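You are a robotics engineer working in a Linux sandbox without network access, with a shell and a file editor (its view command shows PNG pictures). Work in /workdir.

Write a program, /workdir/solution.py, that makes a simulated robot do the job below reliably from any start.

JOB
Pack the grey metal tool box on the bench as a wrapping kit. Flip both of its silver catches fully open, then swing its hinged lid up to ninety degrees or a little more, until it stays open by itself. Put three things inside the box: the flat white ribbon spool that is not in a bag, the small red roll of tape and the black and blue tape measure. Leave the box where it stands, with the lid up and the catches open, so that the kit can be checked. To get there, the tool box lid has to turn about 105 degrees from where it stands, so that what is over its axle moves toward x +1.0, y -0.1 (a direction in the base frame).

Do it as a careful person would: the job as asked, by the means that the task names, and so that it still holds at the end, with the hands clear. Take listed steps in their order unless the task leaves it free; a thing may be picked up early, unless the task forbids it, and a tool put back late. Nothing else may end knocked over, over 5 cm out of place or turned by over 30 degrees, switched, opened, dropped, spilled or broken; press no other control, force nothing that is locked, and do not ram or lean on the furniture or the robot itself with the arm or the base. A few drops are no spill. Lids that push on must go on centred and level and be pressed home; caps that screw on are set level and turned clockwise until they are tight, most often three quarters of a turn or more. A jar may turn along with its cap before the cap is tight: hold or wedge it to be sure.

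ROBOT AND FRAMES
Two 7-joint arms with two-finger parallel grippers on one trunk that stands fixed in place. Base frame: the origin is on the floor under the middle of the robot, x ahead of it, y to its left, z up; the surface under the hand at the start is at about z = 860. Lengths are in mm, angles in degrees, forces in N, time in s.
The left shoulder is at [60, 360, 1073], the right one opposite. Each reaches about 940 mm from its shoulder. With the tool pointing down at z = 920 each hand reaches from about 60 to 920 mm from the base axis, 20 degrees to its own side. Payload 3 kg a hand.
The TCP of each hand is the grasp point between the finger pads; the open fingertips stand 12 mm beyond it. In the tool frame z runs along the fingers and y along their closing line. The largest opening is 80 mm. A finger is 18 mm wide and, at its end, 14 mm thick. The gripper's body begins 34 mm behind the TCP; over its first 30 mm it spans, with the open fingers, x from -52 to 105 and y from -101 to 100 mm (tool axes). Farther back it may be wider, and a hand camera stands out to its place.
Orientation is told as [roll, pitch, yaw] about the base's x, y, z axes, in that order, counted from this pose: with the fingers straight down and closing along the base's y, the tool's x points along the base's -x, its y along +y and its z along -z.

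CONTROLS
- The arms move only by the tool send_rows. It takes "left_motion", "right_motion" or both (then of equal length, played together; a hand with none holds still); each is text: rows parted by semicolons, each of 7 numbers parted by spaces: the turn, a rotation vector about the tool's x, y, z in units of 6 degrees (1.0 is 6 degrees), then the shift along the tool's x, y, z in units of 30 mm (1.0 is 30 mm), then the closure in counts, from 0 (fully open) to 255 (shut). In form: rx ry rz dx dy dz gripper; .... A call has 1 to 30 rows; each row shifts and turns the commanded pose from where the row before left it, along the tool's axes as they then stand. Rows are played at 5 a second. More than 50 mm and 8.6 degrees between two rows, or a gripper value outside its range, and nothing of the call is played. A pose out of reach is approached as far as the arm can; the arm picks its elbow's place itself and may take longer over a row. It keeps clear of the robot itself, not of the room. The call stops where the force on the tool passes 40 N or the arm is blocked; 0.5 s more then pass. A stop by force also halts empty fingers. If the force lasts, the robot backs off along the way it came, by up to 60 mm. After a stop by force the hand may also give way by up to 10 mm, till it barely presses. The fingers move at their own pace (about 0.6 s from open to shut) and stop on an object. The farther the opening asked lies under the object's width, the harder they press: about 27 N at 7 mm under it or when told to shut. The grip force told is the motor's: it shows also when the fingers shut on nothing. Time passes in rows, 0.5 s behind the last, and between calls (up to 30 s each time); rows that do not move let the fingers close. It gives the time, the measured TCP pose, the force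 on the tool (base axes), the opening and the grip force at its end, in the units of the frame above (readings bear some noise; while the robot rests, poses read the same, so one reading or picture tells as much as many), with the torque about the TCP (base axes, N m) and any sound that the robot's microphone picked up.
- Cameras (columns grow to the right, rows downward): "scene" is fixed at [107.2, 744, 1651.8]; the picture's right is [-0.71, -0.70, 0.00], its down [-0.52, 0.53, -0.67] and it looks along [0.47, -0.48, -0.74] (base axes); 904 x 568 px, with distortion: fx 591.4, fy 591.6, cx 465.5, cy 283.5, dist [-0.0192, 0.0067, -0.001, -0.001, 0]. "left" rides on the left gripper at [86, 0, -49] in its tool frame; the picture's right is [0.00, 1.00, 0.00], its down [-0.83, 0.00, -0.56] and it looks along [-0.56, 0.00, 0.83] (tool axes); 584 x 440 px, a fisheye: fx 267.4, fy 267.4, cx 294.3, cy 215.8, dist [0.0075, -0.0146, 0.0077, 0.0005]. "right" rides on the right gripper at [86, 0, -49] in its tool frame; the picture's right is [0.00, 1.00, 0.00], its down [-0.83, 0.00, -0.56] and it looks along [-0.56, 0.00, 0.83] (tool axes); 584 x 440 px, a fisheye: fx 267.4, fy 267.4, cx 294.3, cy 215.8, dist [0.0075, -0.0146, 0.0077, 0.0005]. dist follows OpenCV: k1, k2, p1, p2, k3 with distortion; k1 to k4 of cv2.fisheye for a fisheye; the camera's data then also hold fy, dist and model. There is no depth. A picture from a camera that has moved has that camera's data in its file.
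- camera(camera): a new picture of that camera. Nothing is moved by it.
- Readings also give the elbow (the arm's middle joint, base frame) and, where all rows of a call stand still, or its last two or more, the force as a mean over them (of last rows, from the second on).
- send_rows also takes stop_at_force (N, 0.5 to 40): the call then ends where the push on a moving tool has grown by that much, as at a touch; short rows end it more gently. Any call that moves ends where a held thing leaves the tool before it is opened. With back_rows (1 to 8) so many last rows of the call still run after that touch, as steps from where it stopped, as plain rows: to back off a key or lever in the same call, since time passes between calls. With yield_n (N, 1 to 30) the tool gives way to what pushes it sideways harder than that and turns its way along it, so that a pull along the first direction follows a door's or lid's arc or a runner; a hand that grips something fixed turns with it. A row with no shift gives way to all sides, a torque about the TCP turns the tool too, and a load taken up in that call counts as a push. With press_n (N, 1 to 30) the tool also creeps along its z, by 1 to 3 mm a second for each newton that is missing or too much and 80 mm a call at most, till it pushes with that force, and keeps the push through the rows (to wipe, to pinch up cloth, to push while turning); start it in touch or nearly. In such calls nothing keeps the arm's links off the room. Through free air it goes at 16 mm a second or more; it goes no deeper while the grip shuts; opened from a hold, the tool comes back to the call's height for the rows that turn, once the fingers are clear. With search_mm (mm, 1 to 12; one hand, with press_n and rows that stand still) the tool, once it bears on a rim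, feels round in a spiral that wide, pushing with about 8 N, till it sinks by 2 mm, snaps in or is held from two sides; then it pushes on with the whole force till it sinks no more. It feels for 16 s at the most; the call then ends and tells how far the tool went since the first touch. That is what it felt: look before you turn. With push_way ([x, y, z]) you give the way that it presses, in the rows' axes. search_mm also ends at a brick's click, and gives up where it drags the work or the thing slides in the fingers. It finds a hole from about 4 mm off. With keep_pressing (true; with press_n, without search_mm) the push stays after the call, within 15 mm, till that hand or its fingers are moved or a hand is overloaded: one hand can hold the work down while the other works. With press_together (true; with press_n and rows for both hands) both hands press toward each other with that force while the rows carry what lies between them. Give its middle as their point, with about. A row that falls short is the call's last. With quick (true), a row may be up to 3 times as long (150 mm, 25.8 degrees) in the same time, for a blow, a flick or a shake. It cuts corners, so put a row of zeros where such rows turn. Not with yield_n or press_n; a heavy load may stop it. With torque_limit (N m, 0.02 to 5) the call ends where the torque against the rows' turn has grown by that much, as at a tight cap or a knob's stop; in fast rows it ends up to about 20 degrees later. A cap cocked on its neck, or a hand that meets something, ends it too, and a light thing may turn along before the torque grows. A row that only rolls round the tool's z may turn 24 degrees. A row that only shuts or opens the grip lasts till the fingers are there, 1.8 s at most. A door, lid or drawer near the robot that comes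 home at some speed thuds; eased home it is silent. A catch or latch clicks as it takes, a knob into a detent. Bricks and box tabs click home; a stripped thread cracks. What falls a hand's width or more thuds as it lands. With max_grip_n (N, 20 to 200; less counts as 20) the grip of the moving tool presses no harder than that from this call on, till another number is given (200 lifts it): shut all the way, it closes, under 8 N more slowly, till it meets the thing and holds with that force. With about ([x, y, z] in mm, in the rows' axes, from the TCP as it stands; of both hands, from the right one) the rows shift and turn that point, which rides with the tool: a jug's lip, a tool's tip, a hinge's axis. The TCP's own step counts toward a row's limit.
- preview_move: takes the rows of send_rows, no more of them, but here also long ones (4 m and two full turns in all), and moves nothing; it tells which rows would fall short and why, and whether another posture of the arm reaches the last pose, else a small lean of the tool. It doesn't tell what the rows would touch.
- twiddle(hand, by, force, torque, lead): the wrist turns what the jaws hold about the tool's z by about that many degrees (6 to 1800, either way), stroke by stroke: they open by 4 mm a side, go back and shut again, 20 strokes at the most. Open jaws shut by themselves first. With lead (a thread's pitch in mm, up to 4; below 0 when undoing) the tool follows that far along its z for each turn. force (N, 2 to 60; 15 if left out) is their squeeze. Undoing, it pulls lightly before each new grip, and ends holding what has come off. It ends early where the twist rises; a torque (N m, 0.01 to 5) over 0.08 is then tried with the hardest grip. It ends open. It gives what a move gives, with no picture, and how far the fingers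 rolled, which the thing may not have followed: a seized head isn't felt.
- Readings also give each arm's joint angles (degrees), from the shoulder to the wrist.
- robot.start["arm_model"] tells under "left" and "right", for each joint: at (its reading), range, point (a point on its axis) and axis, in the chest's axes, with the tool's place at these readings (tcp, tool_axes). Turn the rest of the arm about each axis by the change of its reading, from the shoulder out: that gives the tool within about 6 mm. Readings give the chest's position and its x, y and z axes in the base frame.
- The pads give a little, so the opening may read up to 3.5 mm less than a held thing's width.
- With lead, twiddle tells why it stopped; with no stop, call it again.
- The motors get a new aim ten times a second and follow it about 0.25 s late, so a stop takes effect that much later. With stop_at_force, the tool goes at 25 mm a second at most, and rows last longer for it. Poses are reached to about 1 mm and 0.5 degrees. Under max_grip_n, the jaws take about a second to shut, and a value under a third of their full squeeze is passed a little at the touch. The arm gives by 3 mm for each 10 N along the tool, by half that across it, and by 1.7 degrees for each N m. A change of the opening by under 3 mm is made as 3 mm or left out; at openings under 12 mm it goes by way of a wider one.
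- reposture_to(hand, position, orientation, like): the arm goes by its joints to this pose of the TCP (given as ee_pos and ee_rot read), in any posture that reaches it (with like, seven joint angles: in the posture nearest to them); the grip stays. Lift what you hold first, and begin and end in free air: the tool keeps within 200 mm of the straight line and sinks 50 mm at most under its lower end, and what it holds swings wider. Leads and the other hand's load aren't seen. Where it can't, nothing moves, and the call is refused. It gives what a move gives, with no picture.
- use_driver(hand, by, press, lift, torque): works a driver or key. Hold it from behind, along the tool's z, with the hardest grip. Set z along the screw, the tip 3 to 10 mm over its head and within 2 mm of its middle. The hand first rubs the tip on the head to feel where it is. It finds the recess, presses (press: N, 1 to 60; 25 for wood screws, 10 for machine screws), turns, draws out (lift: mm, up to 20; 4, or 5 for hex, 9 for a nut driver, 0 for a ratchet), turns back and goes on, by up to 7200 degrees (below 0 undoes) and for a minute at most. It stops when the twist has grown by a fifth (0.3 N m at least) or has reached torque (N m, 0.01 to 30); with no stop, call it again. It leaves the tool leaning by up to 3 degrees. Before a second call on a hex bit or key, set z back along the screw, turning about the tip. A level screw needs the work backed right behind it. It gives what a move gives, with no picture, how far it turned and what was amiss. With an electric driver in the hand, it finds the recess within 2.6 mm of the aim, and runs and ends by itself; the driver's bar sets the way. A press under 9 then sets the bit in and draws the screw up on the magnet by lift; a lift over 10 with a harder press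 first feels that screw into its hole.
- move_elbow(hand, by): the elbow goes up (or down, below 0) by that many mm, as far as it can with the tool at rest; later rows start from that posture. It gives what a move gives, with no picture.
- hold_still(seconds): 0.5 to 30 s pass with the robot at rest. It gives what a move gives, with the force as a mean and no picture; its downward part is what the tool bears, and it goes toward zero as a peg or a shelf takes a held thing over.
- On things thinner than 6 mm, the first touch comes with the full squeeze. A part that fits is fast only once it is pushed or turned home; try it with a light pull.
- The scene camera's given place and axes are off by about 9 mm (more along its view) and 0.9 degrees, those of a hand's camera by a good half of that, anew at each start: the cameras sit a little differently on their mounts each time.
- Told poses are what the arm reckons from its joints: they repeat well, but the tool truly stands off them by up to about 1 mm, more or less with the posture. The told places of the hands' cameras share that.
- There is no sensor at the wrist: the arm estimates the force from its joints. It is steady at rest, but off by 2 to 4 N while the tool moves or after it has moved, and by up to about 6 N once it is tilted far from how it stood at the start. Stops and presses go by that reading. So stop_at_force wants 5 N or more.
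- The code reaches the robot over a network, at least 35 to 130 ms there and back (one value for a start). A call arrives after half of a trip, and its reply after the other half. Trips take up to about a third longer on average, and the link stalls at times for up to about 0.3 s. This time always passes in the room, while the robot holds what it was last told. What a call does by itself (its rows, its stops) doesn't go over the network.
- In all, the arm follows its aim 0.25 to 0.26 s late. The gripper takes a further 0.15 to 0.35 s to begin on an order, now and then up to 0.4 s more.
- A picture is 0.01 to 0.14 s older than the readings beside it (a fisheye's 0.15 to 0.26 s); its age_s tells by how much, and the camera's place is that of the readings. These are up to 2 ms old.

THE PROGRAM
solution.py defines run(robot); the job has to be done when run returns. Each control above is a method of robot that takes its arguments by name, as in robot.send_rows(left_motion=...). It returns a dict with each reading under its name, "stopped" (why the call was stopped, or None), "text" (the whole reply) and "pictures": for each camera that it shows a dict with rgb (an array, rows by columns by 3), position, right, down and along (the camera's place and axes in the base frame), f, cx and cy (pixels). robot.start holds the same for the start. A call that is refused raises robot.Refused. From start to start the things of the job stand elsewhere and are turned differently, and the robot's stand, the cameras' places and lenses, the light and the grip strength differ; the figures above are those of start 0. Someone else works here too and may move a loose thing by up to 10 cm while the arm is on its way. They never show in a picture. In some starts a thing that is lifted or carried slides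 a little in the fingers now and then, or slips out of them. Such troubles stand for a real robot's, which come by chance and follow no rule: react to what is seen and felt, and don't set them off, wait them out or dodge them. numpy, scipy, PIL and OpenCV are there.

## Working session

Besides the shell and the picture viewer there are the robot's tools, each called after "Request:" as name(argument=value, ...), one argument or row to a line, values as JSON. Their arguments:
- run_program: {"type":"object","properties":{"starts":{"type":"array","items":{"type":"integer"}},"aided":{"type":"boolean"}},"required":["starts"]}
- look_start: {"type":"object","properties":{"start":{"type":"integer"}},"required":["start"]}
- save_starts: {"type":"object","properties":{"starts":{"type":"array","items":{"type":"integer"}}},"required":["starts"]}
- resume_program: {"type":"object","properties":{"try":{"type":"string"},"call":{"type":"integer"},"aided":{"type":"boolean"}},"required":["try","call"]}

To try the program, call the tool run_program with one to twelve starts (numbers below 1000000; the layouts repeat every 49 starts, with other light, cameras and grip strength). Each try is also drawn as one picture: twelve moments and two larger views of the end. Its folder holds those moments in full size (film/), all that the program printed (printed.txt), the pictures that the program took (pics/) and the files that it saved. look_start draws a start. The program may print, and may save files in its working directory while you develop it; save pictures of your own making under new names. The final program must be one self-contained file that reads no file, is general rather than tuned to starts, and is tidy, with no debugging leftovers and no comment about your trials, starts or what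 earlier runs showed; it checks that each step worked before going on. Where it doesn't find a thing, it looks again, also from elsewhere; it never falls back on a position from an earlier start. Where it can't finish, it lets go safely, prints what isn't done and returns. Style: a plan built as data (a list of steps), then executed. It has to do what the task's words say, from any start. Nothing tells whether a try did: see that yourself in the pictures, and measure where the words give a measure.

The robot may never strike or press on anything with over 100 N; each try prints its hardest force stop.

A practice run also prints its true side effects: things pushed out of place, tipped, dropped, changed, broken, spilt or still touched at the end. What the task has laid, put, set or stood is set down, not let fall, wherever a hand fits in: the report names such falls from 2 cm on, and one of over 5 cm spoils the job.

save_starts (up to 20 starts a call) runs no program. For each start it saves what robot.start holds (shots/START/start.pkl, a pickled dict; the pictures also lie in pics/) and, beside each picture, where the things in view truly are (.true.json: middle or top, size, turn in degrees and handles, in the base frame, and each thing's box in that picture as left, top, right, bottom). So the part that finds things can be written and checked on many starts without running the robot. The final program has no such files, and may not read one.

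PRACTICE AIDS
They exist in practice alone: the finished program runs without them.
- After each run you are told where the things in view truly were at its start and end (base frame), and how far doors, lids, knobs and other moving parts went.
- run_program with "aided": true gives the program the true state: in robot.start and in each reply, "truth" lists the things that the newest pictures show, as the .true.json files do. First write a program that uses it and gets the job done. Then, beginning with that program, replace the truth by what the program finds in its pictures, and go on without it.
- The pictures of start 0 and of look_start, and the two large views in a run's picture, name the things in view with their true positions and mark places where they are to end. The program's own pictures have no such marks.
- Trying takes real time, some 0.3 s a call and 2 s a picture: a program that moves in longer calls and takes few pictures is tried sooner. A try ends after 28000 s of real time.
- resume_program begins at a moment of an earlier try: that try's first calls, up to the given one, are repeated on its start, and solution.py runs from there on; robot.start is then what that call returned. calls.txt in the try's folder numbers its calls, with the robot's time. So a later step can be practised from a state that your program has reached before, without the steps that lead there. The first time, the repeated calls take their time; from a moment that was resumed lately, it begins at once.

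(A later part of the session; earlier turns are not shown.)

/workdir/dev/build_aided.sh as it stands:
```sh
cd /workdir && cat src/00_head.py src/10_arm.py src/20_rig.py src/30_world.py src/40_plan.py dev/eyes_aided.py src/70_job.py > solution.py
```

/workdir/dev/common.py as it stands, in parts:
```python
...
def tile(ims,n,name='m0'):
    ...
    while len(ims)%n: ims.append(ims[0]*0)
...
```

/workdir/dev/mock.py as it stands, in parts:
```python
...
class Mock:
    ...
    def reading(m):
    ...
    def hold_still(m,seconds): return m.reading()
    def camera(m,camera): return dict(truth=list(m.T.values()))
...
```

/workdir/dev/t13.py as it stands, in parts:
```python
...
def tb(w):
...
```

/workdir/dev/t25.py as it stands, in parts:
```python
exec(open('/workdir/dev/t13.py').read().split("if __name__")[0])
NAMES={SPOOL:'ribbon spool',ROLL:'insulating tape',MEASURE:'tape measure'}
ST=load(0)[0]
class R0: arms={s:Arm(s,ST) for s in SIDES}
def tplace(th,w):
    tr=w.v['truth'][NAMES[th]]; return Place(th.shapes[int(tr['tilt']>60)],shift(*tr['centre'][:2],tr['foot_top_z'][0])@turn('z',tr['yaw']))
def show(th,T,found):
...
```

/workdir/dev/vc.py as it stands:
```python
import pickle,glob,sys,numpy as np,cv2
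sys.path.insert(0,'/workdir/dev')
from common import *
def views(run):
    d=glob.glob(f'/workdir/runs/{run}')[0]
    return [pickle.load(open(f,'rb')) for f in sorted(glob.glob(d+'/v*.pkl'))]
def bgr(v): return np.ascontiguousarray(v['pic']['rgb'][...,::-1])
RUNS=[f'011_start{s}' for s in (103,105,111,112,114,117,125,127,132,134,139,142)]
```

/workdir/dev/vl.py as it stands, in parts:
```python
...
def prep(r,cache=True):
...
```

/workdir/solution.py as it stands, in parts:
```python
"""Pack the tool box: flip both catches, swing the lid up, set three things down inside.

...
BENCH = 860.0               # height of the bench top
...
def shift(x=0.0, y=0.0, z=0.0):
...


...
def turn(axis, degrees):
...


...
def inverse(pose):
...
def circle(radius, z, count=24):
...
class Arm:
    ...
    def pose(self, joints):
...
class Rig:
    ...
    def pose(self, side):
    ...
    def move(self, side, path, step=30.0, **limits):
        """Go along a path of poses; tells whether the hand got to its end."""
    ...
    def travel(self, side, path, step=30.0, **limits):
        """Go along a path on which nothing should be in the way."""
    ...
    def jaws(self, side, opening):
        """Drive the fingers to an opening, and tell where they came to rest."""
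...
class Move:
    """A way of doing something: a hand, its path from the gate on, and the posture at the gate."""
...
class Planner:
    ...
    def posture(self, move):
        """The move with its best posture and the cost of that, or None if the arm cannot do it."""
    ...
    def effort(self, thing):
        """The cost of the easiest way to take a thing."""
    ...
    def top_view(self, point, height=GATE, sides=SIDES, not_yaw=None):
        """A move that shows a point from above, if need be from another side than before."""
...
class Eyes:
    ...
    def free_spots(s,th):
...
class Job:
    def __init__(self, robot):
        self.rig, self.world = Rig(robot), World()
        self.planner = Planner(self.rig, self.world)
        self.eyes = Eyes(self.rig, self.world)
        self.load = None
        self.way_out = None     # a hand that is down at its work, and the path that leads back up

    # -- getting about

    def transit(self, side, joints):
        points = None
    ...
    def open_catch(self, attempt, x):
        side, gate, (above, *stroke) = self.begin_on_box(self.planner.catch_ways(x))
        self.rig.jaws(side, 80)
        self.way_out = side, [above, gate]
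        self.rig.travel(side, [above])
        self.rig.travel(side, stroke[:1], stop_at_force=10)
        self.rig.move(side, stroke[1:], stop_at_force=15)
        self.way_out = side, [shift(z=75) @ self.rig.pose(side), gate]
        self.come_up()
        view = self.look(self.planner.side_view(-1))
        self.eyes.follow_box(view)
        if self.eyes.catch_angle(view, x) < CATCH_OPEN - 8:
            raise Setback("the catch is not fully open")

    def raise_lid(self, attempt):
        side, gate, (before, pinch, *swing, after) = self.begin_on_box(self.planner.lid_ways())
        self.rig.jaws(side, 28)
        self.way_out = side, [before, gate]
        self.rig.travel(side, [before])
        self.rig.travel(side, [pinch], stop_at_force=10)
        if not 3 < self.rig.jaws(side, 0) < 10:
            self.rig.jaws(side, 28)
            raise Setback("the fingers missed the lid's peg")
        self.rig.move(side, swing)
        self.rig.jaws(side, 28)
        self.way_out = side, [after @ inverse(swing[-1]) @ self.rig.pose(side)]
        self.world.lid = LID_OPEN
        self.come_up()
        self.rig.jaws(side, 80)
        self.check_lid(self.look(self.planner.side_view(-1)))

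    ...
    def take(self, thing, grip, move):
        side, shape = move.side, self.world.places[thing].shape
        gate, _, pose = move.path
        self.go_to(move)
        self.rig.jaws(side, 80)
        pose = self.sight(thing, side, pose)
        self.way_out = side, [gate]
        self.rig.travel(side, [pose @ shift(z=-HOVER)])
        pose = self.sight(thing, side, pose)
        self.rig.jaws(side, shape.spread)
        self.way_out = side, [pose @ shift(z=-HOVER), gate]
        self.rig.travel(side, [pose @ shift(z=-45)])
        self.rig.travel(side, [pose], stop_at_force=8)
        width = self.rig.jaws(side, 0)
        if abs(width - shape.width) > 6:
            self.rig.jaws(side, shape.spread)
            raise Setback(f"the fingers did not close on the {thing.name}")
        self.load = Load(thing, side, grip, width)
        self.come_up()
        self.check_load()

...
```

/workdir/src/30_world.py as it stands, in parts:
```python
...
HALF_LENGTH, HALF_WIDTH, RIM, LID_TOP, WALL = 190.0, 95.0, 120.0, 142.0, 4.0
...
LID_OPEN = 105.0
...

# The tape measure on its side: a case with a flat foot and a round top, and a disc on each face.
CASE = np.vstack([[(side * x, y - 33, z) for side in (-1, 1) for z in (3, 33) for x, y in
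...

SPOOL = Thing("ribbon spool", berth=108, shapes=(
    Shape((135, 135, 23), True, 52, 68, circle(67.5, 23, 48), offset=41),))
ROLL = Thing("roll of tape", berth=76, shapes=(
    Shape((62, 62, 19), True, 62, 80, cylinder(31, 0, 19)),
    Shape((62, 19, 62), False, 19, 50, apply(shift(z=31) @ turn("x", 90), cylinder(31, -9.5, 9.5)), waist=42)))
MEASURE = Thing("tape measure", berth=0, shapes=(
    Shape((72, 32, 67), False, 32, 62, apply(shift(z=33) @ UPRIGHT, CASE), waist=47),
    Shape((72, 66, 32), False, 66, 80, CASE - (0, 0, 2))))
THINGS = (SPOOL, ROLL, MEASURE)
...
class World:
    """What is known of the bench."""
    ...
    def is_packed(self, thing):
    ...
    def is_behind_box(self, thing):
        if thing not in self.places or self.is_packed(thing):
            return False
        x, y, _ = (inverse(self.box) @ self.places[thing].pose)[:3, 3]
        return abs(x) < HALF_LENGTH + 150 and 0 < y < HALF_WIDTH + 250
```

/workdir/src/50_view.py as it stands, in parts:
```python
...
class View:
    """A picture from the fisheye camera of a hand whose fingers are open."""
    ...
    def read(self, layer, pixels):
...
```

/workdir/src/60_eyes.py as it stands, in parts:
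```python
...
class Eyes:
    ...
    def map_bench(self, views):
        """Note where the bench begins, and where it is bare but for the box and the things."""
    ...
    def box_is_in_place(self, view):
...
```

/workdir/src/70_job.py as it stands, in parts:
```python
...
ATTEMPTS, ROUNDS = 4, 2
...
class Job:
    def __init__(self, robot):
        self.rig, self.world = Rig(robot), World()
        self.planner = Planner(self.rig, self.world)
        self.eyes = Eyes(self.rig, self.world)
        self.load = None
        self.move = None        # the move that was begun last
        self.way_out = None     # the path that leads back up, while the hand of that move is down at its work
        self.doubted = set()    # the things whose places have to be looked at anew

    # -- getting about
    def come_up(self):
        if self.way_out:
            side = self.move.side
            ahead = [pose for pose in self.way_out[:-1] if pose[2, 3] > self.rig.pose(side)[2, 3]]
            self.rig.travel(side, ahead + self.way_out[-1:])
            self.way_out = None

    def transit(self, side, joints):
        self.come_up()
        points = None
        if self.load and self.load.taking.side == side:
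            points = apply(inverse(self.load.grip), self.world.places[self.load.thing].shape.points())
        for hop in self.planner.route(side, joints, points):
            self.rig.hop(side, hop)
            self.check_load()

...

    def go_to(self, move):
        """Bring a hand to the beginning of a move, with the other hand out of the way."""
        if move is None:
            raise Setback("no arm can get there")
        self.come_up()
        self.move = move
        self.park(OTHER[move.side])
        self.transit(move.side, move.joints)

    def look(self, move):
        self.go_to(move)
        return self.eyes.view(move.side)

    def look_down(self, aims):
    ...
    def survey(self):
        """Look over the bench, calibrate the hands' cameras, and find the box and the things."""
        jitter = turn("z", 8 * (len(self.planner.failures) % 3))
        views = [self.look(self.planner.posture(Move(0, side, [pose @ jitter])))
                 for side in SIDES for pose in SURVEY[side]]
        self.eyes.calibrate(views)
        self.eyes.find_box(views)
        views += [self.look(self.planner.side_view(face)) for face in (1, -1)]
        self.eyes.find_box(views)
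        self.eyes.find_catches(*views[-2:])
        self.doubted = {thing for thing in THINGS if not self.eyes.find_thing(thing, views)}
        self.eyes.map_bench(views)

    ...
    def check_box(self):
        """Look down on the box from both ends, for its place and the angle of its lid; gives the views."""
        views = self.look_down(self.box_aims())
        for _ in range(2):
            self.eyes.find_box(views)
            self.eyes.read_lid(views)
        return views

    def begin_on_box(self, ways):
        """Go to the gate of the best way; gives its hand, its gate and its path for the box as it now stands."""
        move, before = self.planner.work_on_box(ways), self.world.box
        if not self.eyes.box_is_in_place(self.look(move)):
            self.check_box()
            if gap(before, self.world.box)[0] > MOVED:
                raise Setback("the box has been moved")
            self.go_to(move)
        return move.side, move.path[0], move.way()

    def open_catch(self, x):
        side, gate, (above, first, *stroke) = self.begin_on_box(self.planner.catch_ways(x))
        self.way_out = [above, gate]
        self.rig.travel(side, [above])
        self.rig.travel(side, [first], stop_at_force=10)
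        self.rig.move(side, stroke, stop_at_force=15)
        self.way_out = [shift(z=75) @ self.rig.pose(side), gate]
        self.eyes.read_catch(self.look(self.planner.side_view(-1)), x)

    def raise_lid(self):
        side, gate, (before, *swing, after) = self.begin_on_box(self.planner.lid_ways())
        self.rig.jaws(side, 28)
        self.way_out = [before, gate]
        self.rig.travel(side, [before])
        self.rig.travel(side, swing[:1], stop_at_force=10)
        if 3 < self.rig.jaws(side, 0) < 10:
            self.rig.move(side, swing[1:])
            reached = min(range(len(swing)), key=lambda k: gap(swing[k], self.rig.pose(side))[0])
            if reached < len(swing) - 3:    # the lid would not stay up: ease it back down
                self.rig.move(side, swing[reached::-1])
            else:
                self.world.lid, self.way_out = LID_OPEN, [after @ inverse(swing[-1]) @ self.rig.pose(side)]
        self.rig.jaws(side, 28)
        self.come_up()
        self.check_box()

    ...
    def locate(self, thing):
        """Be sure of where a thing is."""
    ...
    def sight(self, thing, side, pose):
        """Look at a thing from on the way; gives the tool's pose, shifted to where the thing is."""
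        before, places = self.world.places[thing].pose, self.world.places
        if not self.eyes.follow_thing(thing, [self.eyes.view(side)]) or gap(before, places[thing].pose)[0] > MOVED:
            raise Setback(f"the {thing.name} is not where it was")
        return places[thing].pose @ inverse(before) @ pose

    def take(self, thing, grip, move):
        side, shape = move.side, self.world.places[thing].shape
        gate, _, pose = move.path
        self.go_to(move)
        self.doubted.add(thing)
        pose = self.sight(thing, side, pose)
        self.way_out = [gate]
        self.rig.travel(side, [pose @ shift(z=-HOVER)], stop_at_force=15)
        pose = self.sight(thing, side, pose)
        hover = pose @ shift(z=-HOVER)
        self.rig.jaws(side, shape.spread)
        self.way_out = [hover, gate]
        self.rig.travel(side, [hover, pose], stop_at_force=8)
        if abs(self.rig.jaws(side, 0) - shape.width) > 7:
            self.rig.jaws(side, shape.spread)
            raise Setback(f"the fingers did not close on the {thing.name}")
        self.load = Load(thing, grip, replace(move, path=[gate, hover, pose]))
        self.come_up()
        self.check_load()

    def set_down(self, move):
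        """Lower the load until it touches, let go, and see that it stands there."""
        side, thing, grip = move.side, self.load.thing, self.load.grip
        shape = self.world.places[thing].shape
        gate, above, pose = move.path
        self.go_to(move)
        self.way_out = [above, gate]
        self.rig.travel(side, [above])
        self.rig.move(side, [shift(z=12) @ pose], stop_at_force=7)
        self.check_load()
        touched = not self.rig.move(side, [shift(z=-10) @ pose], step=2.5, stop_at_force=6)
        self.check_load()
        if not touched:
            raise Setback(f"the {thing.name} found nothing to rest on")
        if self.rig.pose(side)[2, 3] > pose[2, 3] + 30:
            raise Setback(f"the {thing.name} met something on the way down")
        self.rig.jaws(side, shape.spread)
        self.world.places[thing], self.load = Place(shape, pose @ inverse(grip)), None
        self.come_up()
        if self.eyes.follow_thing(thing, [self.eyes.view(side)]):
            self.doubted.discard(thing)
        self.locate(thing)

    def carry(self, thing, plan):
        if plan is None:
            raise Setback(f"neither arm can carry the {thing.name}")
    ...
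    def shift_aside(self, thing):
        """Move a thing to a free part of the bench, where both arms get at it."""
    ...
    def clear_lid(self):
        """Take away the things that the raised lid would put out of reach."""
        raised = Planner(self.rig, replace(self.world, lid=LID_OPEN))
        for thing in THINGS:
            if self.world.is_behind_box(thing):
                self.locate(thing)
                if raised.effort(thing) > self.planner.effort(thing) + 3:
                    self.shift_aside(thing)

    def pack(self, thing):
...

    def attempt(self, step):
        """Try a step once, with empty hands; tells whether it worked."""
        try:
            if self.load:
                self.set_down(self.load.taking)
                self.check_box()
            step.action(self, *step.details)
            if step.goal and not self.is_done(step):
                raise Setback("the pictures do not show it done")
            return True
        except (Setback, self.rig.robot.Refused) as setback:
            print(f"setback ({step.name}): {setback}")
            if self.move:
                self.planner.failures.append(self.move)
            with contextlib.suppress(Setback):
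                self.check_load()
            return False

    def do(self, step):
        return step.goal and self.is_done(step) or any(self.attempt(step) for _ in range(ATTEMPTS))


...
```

```bash
cd /workdir && cat > dev/sub.py <<'EOF'
def sub(path, pairs):
    s=open('/workdir/src/'+path).read()
    for a,b in pairs:
        assert s.count(a)==1,(path,a,s.count(a))
        s=s.replace(a,b)
    open('/workdir/src/'+path,'w').write(s)
EOF
python3 - <<'EOF'
exec(open('/workdir/dev/sub.py').read())
sub('70_job.py',[
('''        self.move = None        # the move that was begun last
        self.way_out = None     # the path that leads back up, while the hand of that move is down at its work
        self.doubted = set()    # the things whose places have to be looked at anew
''','''        self.way_out = None     # a hand that is down at its work, and the path that leads back up
        self.doubted = set()    # the things whose places have to be looked at anew
        self.retry = 0          # how often the step in hand has failed
        self.latest = {}        # its last move to work and its last move to look
'''),
('''            side = self.move.side
            ahead = [pose for pose in self.way_out[:-1] if pose[2, 3] > self.rig.pose(side)[2, 3]]
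            self.rig.travel(side, ahead + self.way_out[-1:])
''','''            side, (*path, top) = self.way_out
            self.rig.travel(side, [pose for pose in path if pose[2, 3] > self.rig.pose(side)[2, 3]] + [top])
'''),
('''    def go_to(self, move):''','''    def go_to(self, move, purpose="work"):'''),
('''        self.come_up()
        self.move = move
''','''        self.latest[purpose] = move
        self.come_up()
'''),
('''        self.go_to(move)
        return self.eyes.view(move.side)''','''        self.go_to(move, "look")
        return self.eyes.view(move.side)'''),
('''        jitter = turn("z", 8 * (len(self.planner.failures) % 3))
        views = [self.look(self.planner.posture(Move(0, side, [pose @ jitter])))
''','''        views = [self.look(self.planner.posture(Move(0, side, [pose @ turn("z", 7 * self.retry)])))
'''),
('''        if not self.eyes.box_is_in_place(self.look(move)):
''','''        self.go_to(move)
        if not self.eyes.box_is_in_place(self.eyes.view(move.side)):
'''),
("self.way_out = [above, gate]\n        self.rig.travel(side, [above])\n        self.rig.travel(side, [first]","self.way_out = side, [above, gate]\n        self.rig.travel(side, [above])\n        self.rig.travel(side, [first]"),
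("self.way_out = [shift(z=75)","self.way_out = side, [shift(z=75)"),
("self.way_out = [before, gate]","self.way_out = side, [before, gate]"),
("                self.world.lid, self.way_out = LID_OPEN, [after @ inverse(swing[-1]) @ self.rig.pose(side)]\n",
 "                self.way_out = side, [after @ inverse(swing[-1]) @ self.rig.pose(side)]\n                self.world.lid = LID_OPEN\n"),
("self.way_out = [gate]","self.way_out = side, [gate]"),
("self.way_out = [hover, gate]","self.way_out = side, [hover, gate]"),
("self.way_out = [above, gate]","self.way_out = side, [above, gate]"),
('''            if self.world.is_behind_box(thing):
                self.locate(thing)
                if raised.effort(thing) > self.planner.effort(thing) + 3:
                    self.shift_aside(thing)
''','''            self.locate(thing)
            if self.world.is_behind_box(thing) and raised.effort(thing) > self.planner.effort(thing) + 3:
                self.shift_aside(thing)
'''),
('''    def attempt(self, step):
        """Try a step once, with empty hands; tells whether it worked."""
''','''    def attempt(self, step, retry):
        """Try a step once, with empty hands; tells whether it worked."""
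        self.retry, self.latest = retry, {}
'''),
('''            if self.move:
                self.planner.failures.append(self.move)
''','''            self.planner.failures.extend(self.latest.values())
'''),
("any(self.attempt(step) for _ in range(ATTEMPTS))","any(self.attempt(step, retry) for retry in range(ATTEMPTS))"),
])
sub('30_world.py',[('''        if thing not in self.places or self.is_packed(thing):
            return False
''',''),
("and 0 < y < HALF_WIDTH + 250","and 0 < y < HALF_WIDTH + 250 and not self.is_packed(thing)")])
EOF
cat > dev/tap.py <<'EOF'

import pickle,traceback,time as _time
_T={}; _N=[0]; _NAMES={SPOOL:'ribbon spool',ROLL:'insulating tape',MEASURE:'tape measure'}
np.set_printoptions(precision=1,suppress=True,linewidth=200)
def _note(r):
    t=r.get('truth') or []; t=t['things'] if isinstance(t,dict) else t
    _T.update({x['name']:x for x in t})
_view=Eyes.view
def view(self,side):
    self.rig.jaws(side,80); self.rig.robot.hold_still(seconds=0.5)
    r=self.rig.robot.camera(camera=side); _note(r)
    where=[f.name for f in traceback.extract_stack()[-6:-1]]
    pickle.dump(dict(pic=r['pictures'][side],side=side,truth=_T,tcp=self.rig.pose(side),where=where,box=self.world.box),open(f'v{_N[0]:02d}.pkl','wb')); _N[0]+=1
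    return View(self.cameras[side],r['pictures'][side],self.rig.pose(side))
Eyes.view=view
def _boxerr(p):
    if 'tool box' not in _T: return p[:2,3]
    b=_T['tool box']; d=inverse(shift(*b['centre'][:2],BENCH)@turn('z',b['yaw']))@p
    return np.array([d[0,3],d[1,3],math.degrees(math.atan2(d[1,0],d[0,0]))])
def _wrap(cls,name,say):
    f=getattr(cls,name)
    def g(self,*a,**k):
        v=f(self,*a,**k); s=say(self,v,*a)
        if s is not None: print(f'  v{_N[0]-1} {name}',s)
        return v
    setattr(cls,name,g)
_fits=[]; _fo=fit_outline
def fit_outline(*a,**k):
    f=_fo(*a,**k); _fits.append(f); return f
def _sup():
    s=max([f.support for f in _fits],default=0); _fits.clear(); return f's{s:.2f}'
_wrap(Eyes,'find_box',lambda s,v,*a:f'{_boxerr(s.world.box)} {_sup()}')
_wrap(Eyes,'box_is_in_place',lambda s,v,*a:f'{v} {_boxerr(_fits[-1].pose)} {_sup()}')
_wrap(Eyes,'read_lid',lambda s,v,*a:f"{s.world.lid} true {_T.get('tool box lid',{}).get('now')}")
_wrap(Eyes,'read_catch',lambda s,v,w,x:f"{s.world.catches[x]} true {[_T.get(n+' tool box catch',{}).get('now') for n in ('left','right')]}")
_wrap(Eyes,'map_bench',lambda s,v,*a:(cv2.imwrite('bare.png',np.uint8(s.world.bare)*255),s.world.front)[1])
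def _st(s,v,th,*a):
    t=_T.get(_NAMES[th]); p=s.world.places.get(th)
    e='' if p is None else p.pose[:3,3]-([*t['centre'][:2],t['foot_top_z'][0]] if t else 0)
    return f'{th.name} {v} {e} sh{p and th.shapes.index(p.shape)} {_sup()}'
_wrap(Eyes,'find_thing',_st); _wrap(Eyes,'follow_thing',_st)
_wrap(Job,'attempt',lambda s,v,step,*a:f"== {step.name} {v} t={s.rig.reading['time_s']:.0f}")
_wrap(Rig,'play',lambda s,v,side,poses:None if v else f"{side} {s.reading['stopped'][:60]} dz {s.pose(side)[2,3]-poses[-1][2,3]:.1f}")
_carry=Job.carry
def carry(self,thing,plan):
    if plan: print(f'  carry {thing.name} {plan[1].side} cost {plan[1].cost:.1f}+{plan[2].cost:.1f} to {plan[2].path[-1][:3,3]} lean {math.degrees(math.acos(min(1,-plan[0][2,2]))):.0f}')
    _carry(self,thing,plan)
Job.carry=carry
_run=run
def run(robot):
    _note(robot.start); _run(robot)
EOF
cat > dev/build_tap.sh <<'EOF'
cd /workdir && cat src/*.py dev/tap.py > solution.py && python3 -c "import solution"
EOF
cat > dev/build.sh <<'EOF'
cd /workdir && cat src/*.py > solution.py && python3 -c "import solution"
EOF
sh dev/build_tap.sh; python3 -m pyflakes solution.py 2>&1 | head
cat > dev/t33.py <<'EOF'
exec(open('/workdir/dev/t25.py').read().split("if __name__=='__main__':")[0])
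class RR(R0):
    joints=None
ims=[]
for r in RUNS:
    W=prep(r); E=Eyes(R0,World()); E.world.box=tb(W[0])
    for th in THINGS: E.world.places[th]=tplace(th,W[0])
    E.map_bench(W[:9]); P=Planner(R0,E.world); sp=P.free_spots(SPOOL)
    im=cv2.cvtColor(np.uint8(E.world.bare)*255,cv2.COLOR_GRAY2BGR)
    for c,x,y in sp: cv2.circle(im,(int((y+900)/4),int((x-100)/4)),17,(0,0,255),1)
    for th in THINGS: x,y=E.world.places[th].pose[:2,3]; cv2.circle(im,(int((y+900)/4),int((x-100)/4)),int(th.shapes[0].size[0]/8),(0,160,0),1)
    ims.append(im[:230,60:400]); t=time.time()
    E.world.lid=105
    mv=[P.top_view(a) for a in (E.world.box,E.world.box@turn('z',180))]
    print(r,E.world.front,np.round(sp,1).tolist(),[(m.side,round(m.cost,1),(inverse(E.world.box)@m.path[0])[:3,3].round()) for m in mv],round(time.time()-t,1))
tile(ims,4)
EOF
python3 dev/t33.py
```

```text
python3.13: No module named pyflakes
011_start103 192.0 [[0.2, 428.0, 48.0], [0.8, 364.0, 48.0], [0.9, 392.0, -16.0]] [('right', np.float64(0.2), array([-74.,   0., 470.])), ('right', np.float64(0.4), array([ 74.,   0., 470.]))] 0.1
011_start105 244.0 [[1.5, 368.0, -64.0], [2.3, 404.0, 244.0], [3.3, 332.0, 0.0]] [('right', np.float64(1.8), array([-74.,  -0., 470.])), ('right', np.float64(0.3), array([ 74.,   0., 470.]))] 0.1
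011_start111 296.0 [[0.3, 424.0, 72.0], [0.8, 488.0, 96.0], [0.9, 424.0, 136.0]] [('right', np.float64(0.7), array([-74.,   0., 470.])), ('right', np.float64(0.4), array([ 72.,  -6., 470.]))] 0.1
011_start112 196.0 [[0.2, 440.0, 56.0], [0.8, 376.0, 88.0], [1.2, 476.0, -8.0]] [('right', np.float64(1.7), array([-64.,   2., 400.])), ('right', np.float64(0.4), array([ 74.,   0., 470.]))] 0.1
011_start114 244.0 [[0.4, 432.0, 68.0], [1.1, 488.0, 4.0], [1.9, 408.0, 220.0]] [('right', np.float64(0.3), array([-74.,   0., 470.])), ('right', np.float64(0.2), array([ 74.,   0., 470.]))] 0.1
011_start117 296.0 [[0.0, 440.0, 48.0], [0.6, 444.0, 112.0], [0.6, 504.0, 48.0]] [('right', np.float64(4.0), array([ 28.,  22., 400.])), ('right', np.float64(2.2), array([103.,   7., 400.]))] 0.1
011_start125 292.0 [[1.4, 408.0, 156.0], [1.5, 408.0, -52.0], [1.7, 436.0, 220.0]] [('right', np.float64(0.7), array([-87.,  -6., 470.])), ('right', np.float64(2.1), array([ 42., -12., 400.]))] 0.1
011_start127 292.0 [[0.8, 436.0, 132.0], [1.5, 436.0, 196.0], [2.4, 456.0, 260.0]] [('right', np.float64(0.4), array([-74.,   0., 470.])), ('right', np.float64(1.3), array([ 70.,  12., 470.]))] 0.1
011_start132 196.0 [[0.7, 400.0, 84.0], [1.1, 336.0, 80.0], [1.4, 344.0, 148.0]] [('right', np.float64(0.2), array([-74.,   0., 470.])), ('right', np.float64(0.8), array([ 74.,  -0., 470.]))] 0.1
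011_start134 192.0 [[0.1, 440.0, 60.0], [0.8, 428.0, 124.0], [1.6, 504.0, 28.0]] [('right', np.float64(0.4), array([-74.,   0., 470.])), ('right', np.float64(0.3), array([ 74.,   0., 470.]))] 0.1
011_start139 192.0 [[1.7, 356.0, 192.0], [2.2, 304.0, 128.0], [2.8, 296.0, 64.0]] [('right', np.float64(0.3), array([-74.,   0., 470.])), ('right', np.float64(1.0), array([ 74.,  -0., 470.]))] 0.1
011_start142 192.0 [[1.7, 320.0, 160.0], [2.0, 344.0, 224.0], [3.1, 408.0, 172.0]] [('right', np.float64(0.5), array([-74.,  -0., 470.])), ('right', np.float64(0.9), array([ 74.,  -0., 470.]))] 0.1
```

View /workdir/dev/m0.png

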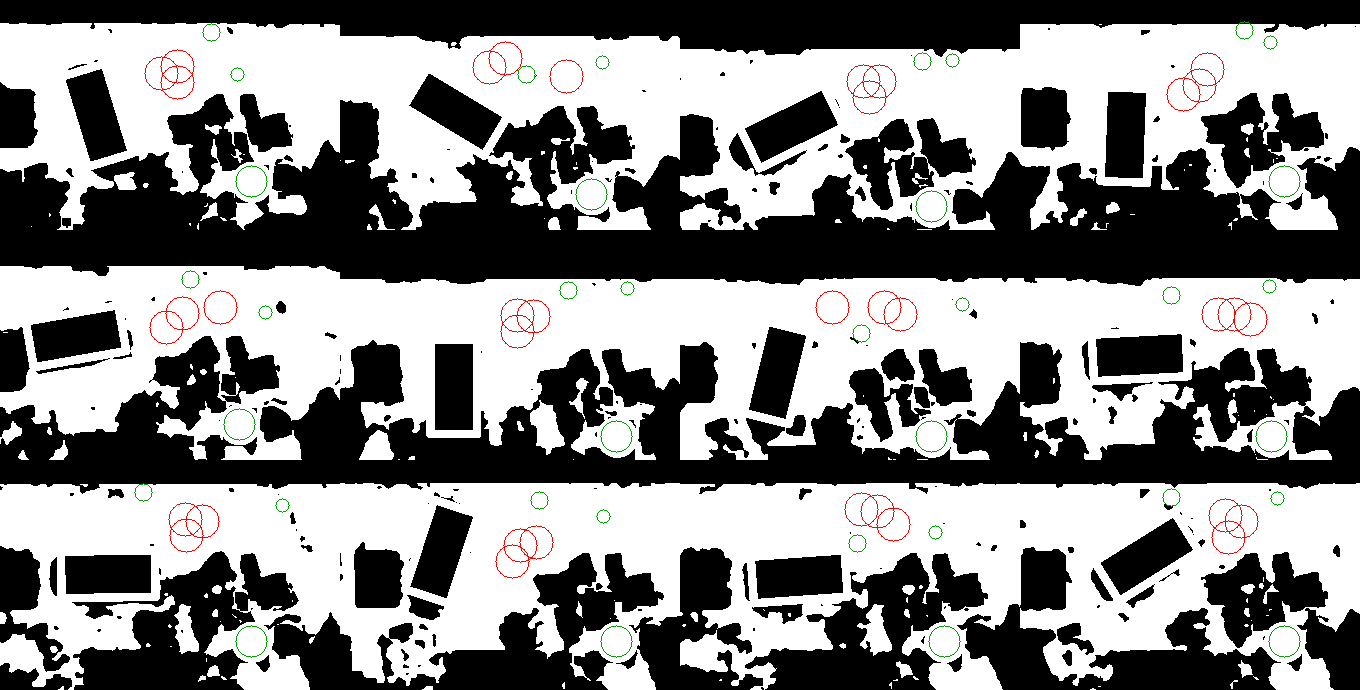

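Request:
run_program(
  starts=[201,204,206],
  aided=true,
)

```text
start 201: the program ran to its end; ended at 564 s after 251 calls; force stops 0; side effects: none; picture: runs/012_start201/film.png
truly, at the start (base frame, mm): left tool box catch middle [468.0, -413.0, 980.0], turned to 0.0 degrees (shut 0.0, open 80.0); right tool box catch middle [698.0, -344.0, 980.0], turned to 0.0 degrees (shut 0.0, open 80.0); tool box lid middle [559.0, -277.0, 1000.0], turned to -0.0 degrees (shut 0.0, open 105.0); ribbon spool middle [827.0, 347.0, 872.0], turned -90.0 degrees; insulating tape middle [397.0, 288.0, 869.0], turned 97.0 degrees; tool box middle [559.0, -277.0, 920.0], turned 17.0 degrees; tape measure middle [228.0, 186.0, 893.0], turned 22.0 degrees; small white box middle [598.0, 83.0, 890.0], turned -81.0 degrees; packing tape roll middle [754.0, -48.0, 896.0], turned -90.0 degrees; bagged tool handle middle [548.0, 222.0, 871.0], turned -54.0 degrees; bagged pink case middle [754.0, 145.0, 876.0], turned -70.0 degrees; barcode scanner trigger middle [768.0, -479.0, 985.0], turned to -0.0 degrees (shut 0.0, open 12.0); barcode scanner middle [780.0, -510.0, 956.0], turned -160.0 degrees
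truly, at the end (base frame, mm): left tool box catch middle [454.0, -417.0, 959.0], turned to 80.0 degrees (shut 0.0, open 80.0); right tool box catch middle [684.0, -349.0, 959.0], turned to 80.0 degrees (shut 0.0, open 80.0); tool box lid middle [517.0, -140.0, 1069.0], turned to 105.0 degrees (shut 0.0, open 105.0); ribbon spool middle [455.0, -313.0, 876.0], turned 68.0 degrees; tool box top [558.0, -278.0, 864.0], turned 16.0 degrees; insulating tape middle [637.0, -283.0, 873.0], turned 34.0 degrees; tool box middle [558.0, -278.0, 920.0], turned 16.0 degrees; tape measure middle [517.0, 86.0, 876.0], turned -41.0 degrees
truly, parts that move: left tool box catch turns from 0 (shut) to 80 (open) degrees: 0 at the start, 0 to 80 on the way, 80 at the end; right tool box catch turns from 0 (shut) to 80 (open) degrees: 0 at the start, 0 to 80 on the way, 80 at the end; tool box lid turns from 0 (shut) to 105 (open) degrees: -0 at the start, -0 to 105 on the way, 105 at the end; barcode scanner trigger turns from 0 (shut) to 12 (open) degrees: -0 at the start, -0 to -0 on the way, -0 at the end; parcel scale tare button slides from 0 (shut) to 2 (open) mm: -0 at the start, -0 to -0 on the way, -0 at the end; right carton flap turns from 0 (shut) to 190 (open) degrees: -0 at the start, -0 to -0 on the way, -0 at the end; clamshell lid turns from 0 (shut) to 170 (open) degrees: -0 at the start, -0 to -0 on the way, -0 at the end; left carton flap turns from 0 (shut) to 190 (open) degrees: -0 at the start, -0 to -0 on the way, -0 at the end
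d pose is now the measured one)
  v33 attempt == pack the tape measure False t=399
  v35 find_thing tape measure True [-0.8  0.8  0. ] sh1 s0.99
  carry tape measure right cost 1.7+3.4 to [ 639.  -282.9  879. ] lean 0
  v36 follow_thing tape measure True [0.1 2.  0. ] sh1 s0.92
  v37 follow_thing tape measure True [0.6 1.8 0. ] sh1 s0.96
  v37 play right stopped in row 2 (right hand): the force on the tool changed dz 58.2
setback (pack the tape measure): the right hand fell short of its aim (stopped in row 2 (right hand): the force on the tool changed by as much as was asked; the commanded pose now lies on the row's line, as far along as the tool got)
  v37 attempt == pack the tape measure False t=443
  v39 find_thing tape measure True [-0.9  0.9  0. ] sh1 s0.99
  carry tape measure right cost 2.0+3.4 to [ 639.  -282.9  879. ] lean 0
  v40 follow_thing tape measure True [-0.4  1.9  0. ] sh1 s0.94
  v41 follow_thing tape measure True [-0.6  2.1  0. ] sh1 s0.71
  v41 play right stopped in row 3 (right hand): the force on the tool changed dz 57.8
setback (pack the tape measure): the right hand fell short of its aim (stopped in row 3 (right hand): the force on the tool changed by as much as was asked; the commanded pose now lies on the row's line, as far along as the tool got)
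  v41 attempt == pack the tape measure False t=488
  v43 find_thing tape measure True [-1.1  0.8  0. ] sh1 s0.99
  carry tape measure right cost 4.1+3.4 to [ 639.  -282.9  879. ] lean 0
  v44 follow_thing tape measure True [-0.1  2.2  0. ] sh1 s0.92
  v45 follow_thing tape measure True [-0.5  2.5  0. ] sh1 s0.91
  v45 play right stopped in row 4 (right hand): the force on the tool changed dz 29.0
setback (pack the tape measure): the right hand fell short of its aim (stopped in row 4 (right hand): the force on the tool changed by as much as was asked; the commanded pose now lies on the row's line, as far along as the tool got)
  v45 attempt == pack the tape measure False t=536
  v48 find_box [0.6 1.3 0.6] s0.87
  v48 read_lid 105 true 105.0
  v48 find_box [0.6 1.3 0.6] s0.87
  v48 read_lid 105 true 105.0
  v48 read_catch 80.0 true [80.0, 80.0]
  v48 read_catch 75.0 true [80.0, 80.0]
  v48 follow_thing ribbon spool True [-0.2  0.3  0. ] sh0 s1.00
  v48 follow_thing roll of tape True [0.5 1.2 0. ] sh0 s1.00
  v48 follow_thing tape measure True [-0.7  2.1  0. ] sh1 s0.96
  v48 attempt == check the kit True t=555
  v48 attempt == take the hands away True t=564
not done: pack the tape measure

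start 204: the program ran to its end; ended at 317 s after 141 calls; force stops 0; side effects: none; picture: runs/012_start204/film.png
truly, at the start (base frame, mm): left tool box catch middle [617.0, -340.0, 980.0], turned to 0.0 degrees (shut 0.0, open 80.0); right tool box catch middle [507.0, -127.0, 980.0], turned to 0.0 degrees (shut 0.0, open 80.0); tool box lid middle [467.0, -276.0, 1000.0], turned to -0.0 degrees (shut 0.0, open 105.0); ribbon spool middle [827.0, 347.0, 872.0], turned -90.0 degrees; insulating tape middle [329.0, 389.0, 869.0], turned -41.0 degrees; tool box middle [467.0, -276.0, 920.0], turned 117.0 degrees; tape measure middle [315.0, 215.0, 893.0], turned -37.0 degrees; small white box middle [598.0, 83.0, 890.0], turned -81.0 degrees; barcode scanner trigger middle [768.0, -479.0, 985.0], turned to -0.0 degrees (shut 0.0, open 12.0); barcode scanner middle [780.0, -510.0, 956.0], turned -160.0 degrees
truly, at the end (base frame, mm): left tool box catch middle [623.0, -352.0, 959.0], turned to 80.0 degrees (shut 0.0, open 80.0); right tool box catch middle [513.0, -138.0, 959.0], turned to 80.0 degrees (shut 0.0, open 80.0); tool box lid middle [340.0, -342.0, 1069.0], turned to 105.0 degrees (shut 0.0, open 105.0); ribbon spool middle [426.0, -176.0, 876.0], turned 47.0 degrees; tool box top [467.0, -276.0, 864.0], turned 117.0 degrees; insulating tape middle [522.0, -335.0, 873.0], turned 27.0 degrees; tool box middle [467.0, -276.0, 920.0], turned 117.0 degrees; tape measure middle [509.0, -254.0, 897.0], turned 28.0 degrees
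truly, parts that move: left tool box catch turns from 0 (shut) to 80 (open) degrees: 0 at the start, 0 to 80 on the way, 80 at the end; right tool box catch turns from 0 (shut) to 80 (open) degrees: 0 at the start, 0 to 80 on the way, 80 at the end; tool box lid turns from 0 (shut) to 105 (open) degrees: -0 at the start, -0 to 105 on the way, 105 at the end; barcode scanner trigger turns from 0 (shut) to 12 (open) degrees: -0 at the start, -0 to -0 on the way, -0 at the end; right carton flap turns from 0 (shut) to 190 (open) degrees: -0 at the start, -0 to -0 on the way, -0 at the end; left carton flap turns from 0 (shut) to 190 (open) degrees: -0 at the start, -0 to -0 on the way, -0 at the end; parcel scale tare button slides from 0 (shut) to 2 (open) mm: -0 at the start, -0 to -0 on the way, -0 at the end; clamshell lid turns from 0 (shut) to 170 (open) degrees: -0 at the start, -0 to -0 on the way, -0 at the end
ibbon spool True [ 0.7 -1.6  0. ] sh0 s0.98
  v8 find_thing roll of tape True [ 0.9 -0.5  0. ] sh0 s0.98
  v8 find_thing tape measure True [ 0.4 -0.3  0. ] sh0 s0.89
  v8 map_bench 192.0
  v8 attempt == look over the bench True t=52
  v8 attempt == make room for the lid True t=52
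  v9 box_is_in_place True [ 0.  -0.8  0.3] s0.69
  v10 read_catch 80.0 true [80.0, 0.0]
  v10 attempt == open the first catch True t=83
  v11 box_is_in_place True [-0.6 -0.8  0.3] s0.76
  v12 read_catch 75.0 true [80.0, 80.0]
  v12 attempt == open the second catch True t=106
  v13 box_is_in_place True [ 0.1 -0.4  0.6] s0.82
  v15 find_box [ 0.1 -2.   0.4] s0.81
  v15 read_lid 106 true 105.0
  v15 find_box [ 0.1 -2.   0.4] s0.81
  v15 read_lid 106 true 105.0
  v15 attempt == raise the lid True t=141
  carry ribbon spool left cost 0.5+0.9 to [ 445.  -211.8  880.9] lean 15
  v16 follow_thing ribbon spool True [ 0.5 -1.4  0. ] sh0 s0.99
  v17 follow_thing ribbon spool True [ 0.4 -2.1  0. ] sh0 s0.93
  v17 play left stopped in row 7 (left hand): the force on the tool changed  dz 10.3
  v18 follow_thing ribbon spool True [-0.6 -0.1  0. ] sh0 s0.98
  v18 attempt == pack the ribbon spool True t=196
  carry roll of tape right cost 0.1+1.7 to [ 521.5 -333.3  880.1] lean 8
  v19 follow_thing roll of tape True [ 1.2 -0.2  0. ] sh0 s1.00
  v20 follow_thing roll of tape True [ 1.5 -0.5  0. ] sh0 s0.91
  v20 play right stopped in row 7 (right hand): the force on the tool changed dz 10.1
  v21 follow_thing roll of tape True [0.5 0.6 0. ] sh0 s1.00
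  v21 attempt == pack the roll of tape True t=252
  carry tape measure right cost 0.0+0.3 to [ 507.8 -254.8  911. ] lean 0
  v22 follow_thing tape measure True [-1.6 -0.5  0. ] sh0 s0.90
  v23 follow_thing tape measure True [-1.7  0.3  0. ] sh0 s0.94
  v23 play right stopped in row 7 (right hand): the force on the tool changed dz 10.4
  v24 follow_thing tape measure True [-1.3 -1.6  0. ] sh0 s0.88
  v24 attempt == pack the tape measure True t=295
  v27 find_box [ 0.3 -1.9  0.4] s0.81
  v27 read_lid 106 true 105.0
  v27 find_box [ 0.3 -1.9  0.4] s0.81
  v27 read_lid 106 true 105.0
  v27 read_catch 70.0 true [80.0, 80.0]
  v27 read_catch 75.0 true [80.0, 80.0]
  v27 follow_thing ribbon spool True [ 0.4 -0.1  0. ] sh0 s1.00
  v27 follow_thing roll of tape True [ 0.4 -0.   0. ] sh0 s1.00
  v27 follow_thing tape measure True [-0.1  0.5  0. ] sh0 s0.67
  v27 attempt == check the kit True t=311
  v27 attempt == take the hands away True t=317
the kit is packed

start 206: the program ran to its end; ended at 320 s after 139 calls; force stops 0; side effects: none; picture: runs/012_start206/film.png
truly, at the start (base frame, mm): left tool box catch middle [804.0, -155.0, 980.0], turned to 0.0 degrees (shut 0.0, open 80.0); right tool box catch middle [565.0, -138.0, 980.0], turned to 0.0 degrees (shut 0.0, open 80.0); tool box lid middle [671.0, -250.0, 1000.0], turned to -0.0 degrees (shut 0.0, open 105.0); ribbon spool middle [877.0, 397.0, 872.0], turned -90.0 degrees; insulating tape middle [301.0, 326.0, 869.0], turned 107.0 degrees; tool box middle [671.0, -250.0, 920.0], turned 176.0 degrees; tape measure middle [359.0, -79.0, 893.0], turned 43.0 degrees; small white box middle [648.0, 134.0, 890.0], turned -81.0 degrees; barcode scanner trigger middle [819.0, -428.0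, 985.0], turned to -0.0 degrees (shut 0.0, open 12.0)
truly, at the end (base frame, mm): left tool box catch middle [816.0, -156.0, 959.0], turned to 80.0 degrees (shut 0.0, open 80.0); right tool box catch middle [577.0, -139.0, 959.0], turned to 80.0 degrees (shut 0.0, open 80.0); tool box lid middle [660.0, -393.0, 1069.0], turned to 105.0 degrees (shut 0.0, open 105.0); ribbon spool middle [564.0, -227.0, 876.0], turned 98.0 degrees; tool box top [670.0, -250.0, 864.0], turned 176.0 degrees; insulating tape middle [745.0, -226.0, 873.0], turned -177.0 degrees; tool box middle [670.0, -250.0, 920.0], turned 176.0 degrees; tape measure middle [673.0, -202.0, 897.0], turned -94.0 degrees
truly, parts that move: left tool box catch turns from 0 (shut) to 80 (open) degrees: 0 at the start, 0 to 80 on the way, 80 at the end; right tool box catch turns from 0 (shut) to 80 (open) degrees: 0 at the start, 0 to 80 on the way, 80 at the end; tool box lid turns from 0 (shut) to 105 (open) degrees: -0 at the start, -0 to 105 on the way, 105 at the end; barcode scanner trigger turns from 0 (shut) to 12 (open) degrees: -0 at the start, -0 to -0 on the way, -0 at the end; parcel scale tare button slides from 0 (shut) to 2 (open) mm: -0 at the start, -0 to -0 on the way, -0 at the end; right carton flap turns from 0 (shut) to 190 (open) degrees: -0 at the start, -0 to -0 on the way, -0 at the end; left carton flap turns from 0 (shut) to 190 (open) degrees: -0 at the start, -0 to -0 on the way, -0 at the end; clamshell lid turns from 0 (shut) to 170 (open) degrees: -0 at the start, -0 to -0 on the way, -0 at the end
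thing ribbon spool True [ 0.1 -1.6  0. ] sh0 s0.98
  v8 find_thing roll of tape True [ 0.1 -0.   0. ] sh0 s1.00
  v8 find_thing tape measure True [-1.2 -0.3  0. ] sh0 s0.84
  v8 map_bench 244.0
  v8 attempt == look over the bench True t=52
  v8 attempt == make room for the lid True t=52
  v9 box_is_in_place True [ 1.6 -0.5 -0.2] s0.89
  v10 read_catch 85.0 true [80.0, 0.0]
  v10 attempt == open the first catch True t=84
  v11 box_is_in_place True [ 1.  -0.5 -0.1] s0.81
  v12 read_catch 80.0 true [80.0, 80.0]
  v12 attempt == open the second catch True t=106
  v13 box_is_in_place True [ 1.  -0.5 -0.2] s0.83
  v15 find_box [ 0.7 -1.1 -0.2] s0.88
  v15 read_lid 106 true 105.0
  v15 find_box [ 0.7 -1.1 -0.2] s0.88
  v15 read_lid 106 true 105.0
  v15 attempt == raise the lid True t=141
  carry ribbon spool left cost 0.3+2.8 to [ 602.7 -235.6  880.9] lean 15
  v16 follow_thing ribbon spool True [-0.1 -0.7  0. ] sh0 s0.99
  v17 follow_thing ribbon spool True [-0.1 -0.4  0. ] sh0 s0.88
  v17 play left stopped in row 8 (left hand): the force on the tool changed  dz 9.7
  v18 follow_thing ribbon spool True [-0.7 -0.4  0. ] sh0 s0.99
  v18 attempt == pack the ribbon spool True t=199
  carry roll of tape right cost 0.2+0.8 to [ 747.3 -225.5  879. ] lean 0
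  v19 follow_thing roll of tape True [-0.2  0.7  0. ] sh0 s1.00
  v20 follow_thing roll of tape True [0.1 0.8 0. ] sh0 s1.00
  v20 play right stopped in row 8 (right hand): the force on the tool changed dz 10.2
  v21 follow_thing roll of tape True [-0.5  0.6  0. ] sh0 s1.00
  v21 attempt == pack the roll of tape True t=254
  carry tape measure right cost 0.0+0.1 to [ 672.6 -205.   911. ] lean 0
  v22 follow_thing tape measure True [1.1 1.8 0. ] sh0 s0.82
  v23 follow_thing tape measure True [0.4 1.1 0. ] sh0 s0.93
  v23 play right stopped in row 8 (right hand): the force on the tool changed dz 10.2
  v24 follow_thing tape measure True [-0.9 -2.1  0. ] sh0 s0.73
  v24 attempt == pack the tape measure True t=298
  v27 find_box [ 0.7 -1.2 -0.2] s0.88
  v27 read_lid 106 true 105.0
  v27 find_box [ 0.7 -1.2 -0.2] s0.88
  v27 read_lid 106 true 105.0
  v27 read_catch 80.0 true [80.0, 80.0]
  v27 read_catch 75.0 true [80.0, 80.0]
  v27 follow_thing ribbon spool True [-1.4 -0.   0. ] sh0 s1.00
  v27 follow_thing roll of tape True [-0.6 -0.4  0. ] sh0 s0.98
  v27 follow_thing tape measure True [-0.7  1.3  0. ] sh0 s0.61
  v27 attempt == check the kit True t=315
  v27 attempt == take the hands away True t=320
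the kit is packed
```

```bash
cd /workdir && cut -c1-200 runs/012_start201/printed.txt | tail -n +28 | head -70; grep -n "left the tool" runs/012_start201/calls.txt | cut -c1-300; cat > dev/show.py <<'EOF'
import sys; sys.path.insert(0,'/workdir/dev')
from vc import *
V=views(sys.argv[1]); tile([bgr(V[int(i)]) for i in sys.argv[2:]],2 if len(sys.argv)<7 else 3)
EOF
python3 dev/show.py 012_start201 34 35 37 45
```

```text
  v20 follow_thing ribbon spool True [2.  0.9 0. ] sh0 s0.98
  v20 play right stopped in row 5 (right hand): the held thing left the tool; dz -202.2
setback (pack the ribbon spool): the right hand fell short of its aim (stopped in row 5 (right hand): the held thing left the tool; the commanded pose is now the measured one)
  v20 attempt == pack the ribbon spool False t=231
  v22 find_thing ribbon spool True [-1.5 -0.3  0. ] sh0 s1.00
  carry ribbon spool right cost 0.0+0.9 to [ 496.  -303.2  880.9] lean 15
  v23 follow_thing ribbon spool True [0.1 1.1 0. ] sh0 s1.00
  v24 follow_thing ribbon spool True [1.8 1.4 0. ] sh0 s1.00
  v24 play right stopped in row 7 (right hand): the force on the tool changed dz 10.2
  v25 follow_thing ribbon spool True [ 0.2 -0.1  0. ] sh0 s0.99
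  v25 attempt == pack the ribbon spool True t=301
  carry roll of tape right cost 0.0+0.9 to [ 639.1 -282.7  879. ] lean 0
  v26 follow_thing roll of tape True [0.4 1.6 0. ] sh0 s1.00
  v27 follow_thing roll of tape True [0.1 1.5 0. ] sh0 s0.99
  v27 play right stopped in row 7 (right hand): the force on the tool changed dz 10.6
  v28 follow_thing roll of tape True [0.9 0.7 0. ] sh0 s0.99
  v28 attempt == pack the roll of tape True t=350
setback (pack the tape measure): neither arm can carry the tape measure
  v28 attempt == pack the tape measure False t=350
setback (pack the tape measure): neither arm can carry the tape measure
  v28 attempt == pack the tape measure False t=350
setback (pack the tape measure): neither arm can carry the tape measure
  v28 attempt == pack the tape measure False t=350
setback (pack the tape measure): neither arm can carry the tape measure
  v28 attempt == pack the tape measure False t=350
  v31 find_box [0.2 1.3 0.5] s0.87
  v31 read_lid 105 true 105.0
  v31 find_box [0.2 1.3 0.5] s0.87
  v31 read_lid 105 true 105.0
  v31 read_catch 80.0 true [80.0, 80.0]
  v31 read_catch 80.0 true [80.0, 80.0]
  v31 follow_thing ribbon spool True [-0.3  0.4  0. ] sh0 s1.00
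  v31 follow_thing roll of tape True [0.2 1.2 0. ] sh0 s1.00
  v31 follow_thing tape measure False [ 807.8 -770.3    0. ] sh0 s0.55
  v31 find_thing tape measure True [-1.   0.8  0. ] sh0 s0.93
  v31 attempt == check the kit True t=371
  v31 attempt == make room for the lid True t=371
  carry tape measure right cost 2.3+0.0 to [ 570.4 -318.9  911. ] lean 0
  v32 follow_thing tape measure True [-1.7  0.1  0. ] sh0 s0.96
  v33 follow_thing tape measure True [-2.5  0.1  0. ] sh0 s0.98
setback (pack the tape measure): the right arm was stopped on its way (stopped (right hand): the held thing left the tool; the commanded pose is now the measured one)
  v33 attempt == pack the tape measure False t=399
  v35 find_thing tape measure True [-0.8  0.8  0. ] sh1 s0.99
  carry tape measure right cost 1.7+3.4 to [ 639.  -282.9  879. ] lean 0
  v36 follow_thing tape measure True [0.1 2.  0. ] sh1 s0.92
  v37 follow_thing tape measure True [0.6 1.8 0. ] sh1 s0.96
  v37 play right stopped in row 2 (right hand): the force on the tool changed dz 58.2
setback (pack the tape measure): the right hand fell short of its aim (stopped in row 2 (right hand): the force on the tool changed by as much as was asked; the commanded pose now lies on the row's li
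  v37 attempt == pack the tape measure False t=443
  v39 find_thing tape measure True [-0.9  0.9  0. ] sh1 s0.99
  carry tape measure right cost 2.0+3.4 to [ 639.  -282.9  879. ] lean 0
  v40 follow_thing tape measure True [-0.4  1.9  0. ] sh1 s0.94
  v41 follow_thing tape measure True [-0.6  2.1  0. ] sh1 s0.71
  v41 play right stopped in row 3 (right hand): the force on the tool changed dz 57.8
setback (pack the tape measure): the right hand fell short of its aim (stopped in row 3 (right hand): the force on the tool changed by as much as was asked; the commanded pose now lies on the row's li
  v41 attempt == pack the tape measure False t=488
  v43 find_thing tape measure True [-1.1  0.8  0. ] sh1 s0.99
  carry tape measure right cost 4.1+3.4 to [ 639.  -282.9  879. ] lean 0
  v44 follow_thing tape measure True [-0.1  2.2  0. ] sh1 s0.92
  v45 follow_thing tape measure True [-0.5  2.5  0. ] sh1 s0.91
  v45 play right stopped in row 4 (right hand): the force on the tool changed dz 29.0
setback (pack the tape measure): the right hand fell short of its aim (stopped in row 4 (right hand): the force on the tool changed by as much as was asked; the commanded pose now lies on the row's li
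  v45 attempt == pack the tape measure False t=536
  v48 find_box [0.6 1.3 0.6] s0.87
  v48 read_lid 105 true 105.0
  v48 find_box [0.6 1.3 0.6] s0.87
  v48 read_lid 105 true 105.0
  v48 read_catch 80.0 true [80.0, 80.0]
  v48 read_catch 75.0 true [80.0, 80.0]
  v48 follow_thing ribbon spool True [-0.2  0.3  0. ] sh0 s1.00
```

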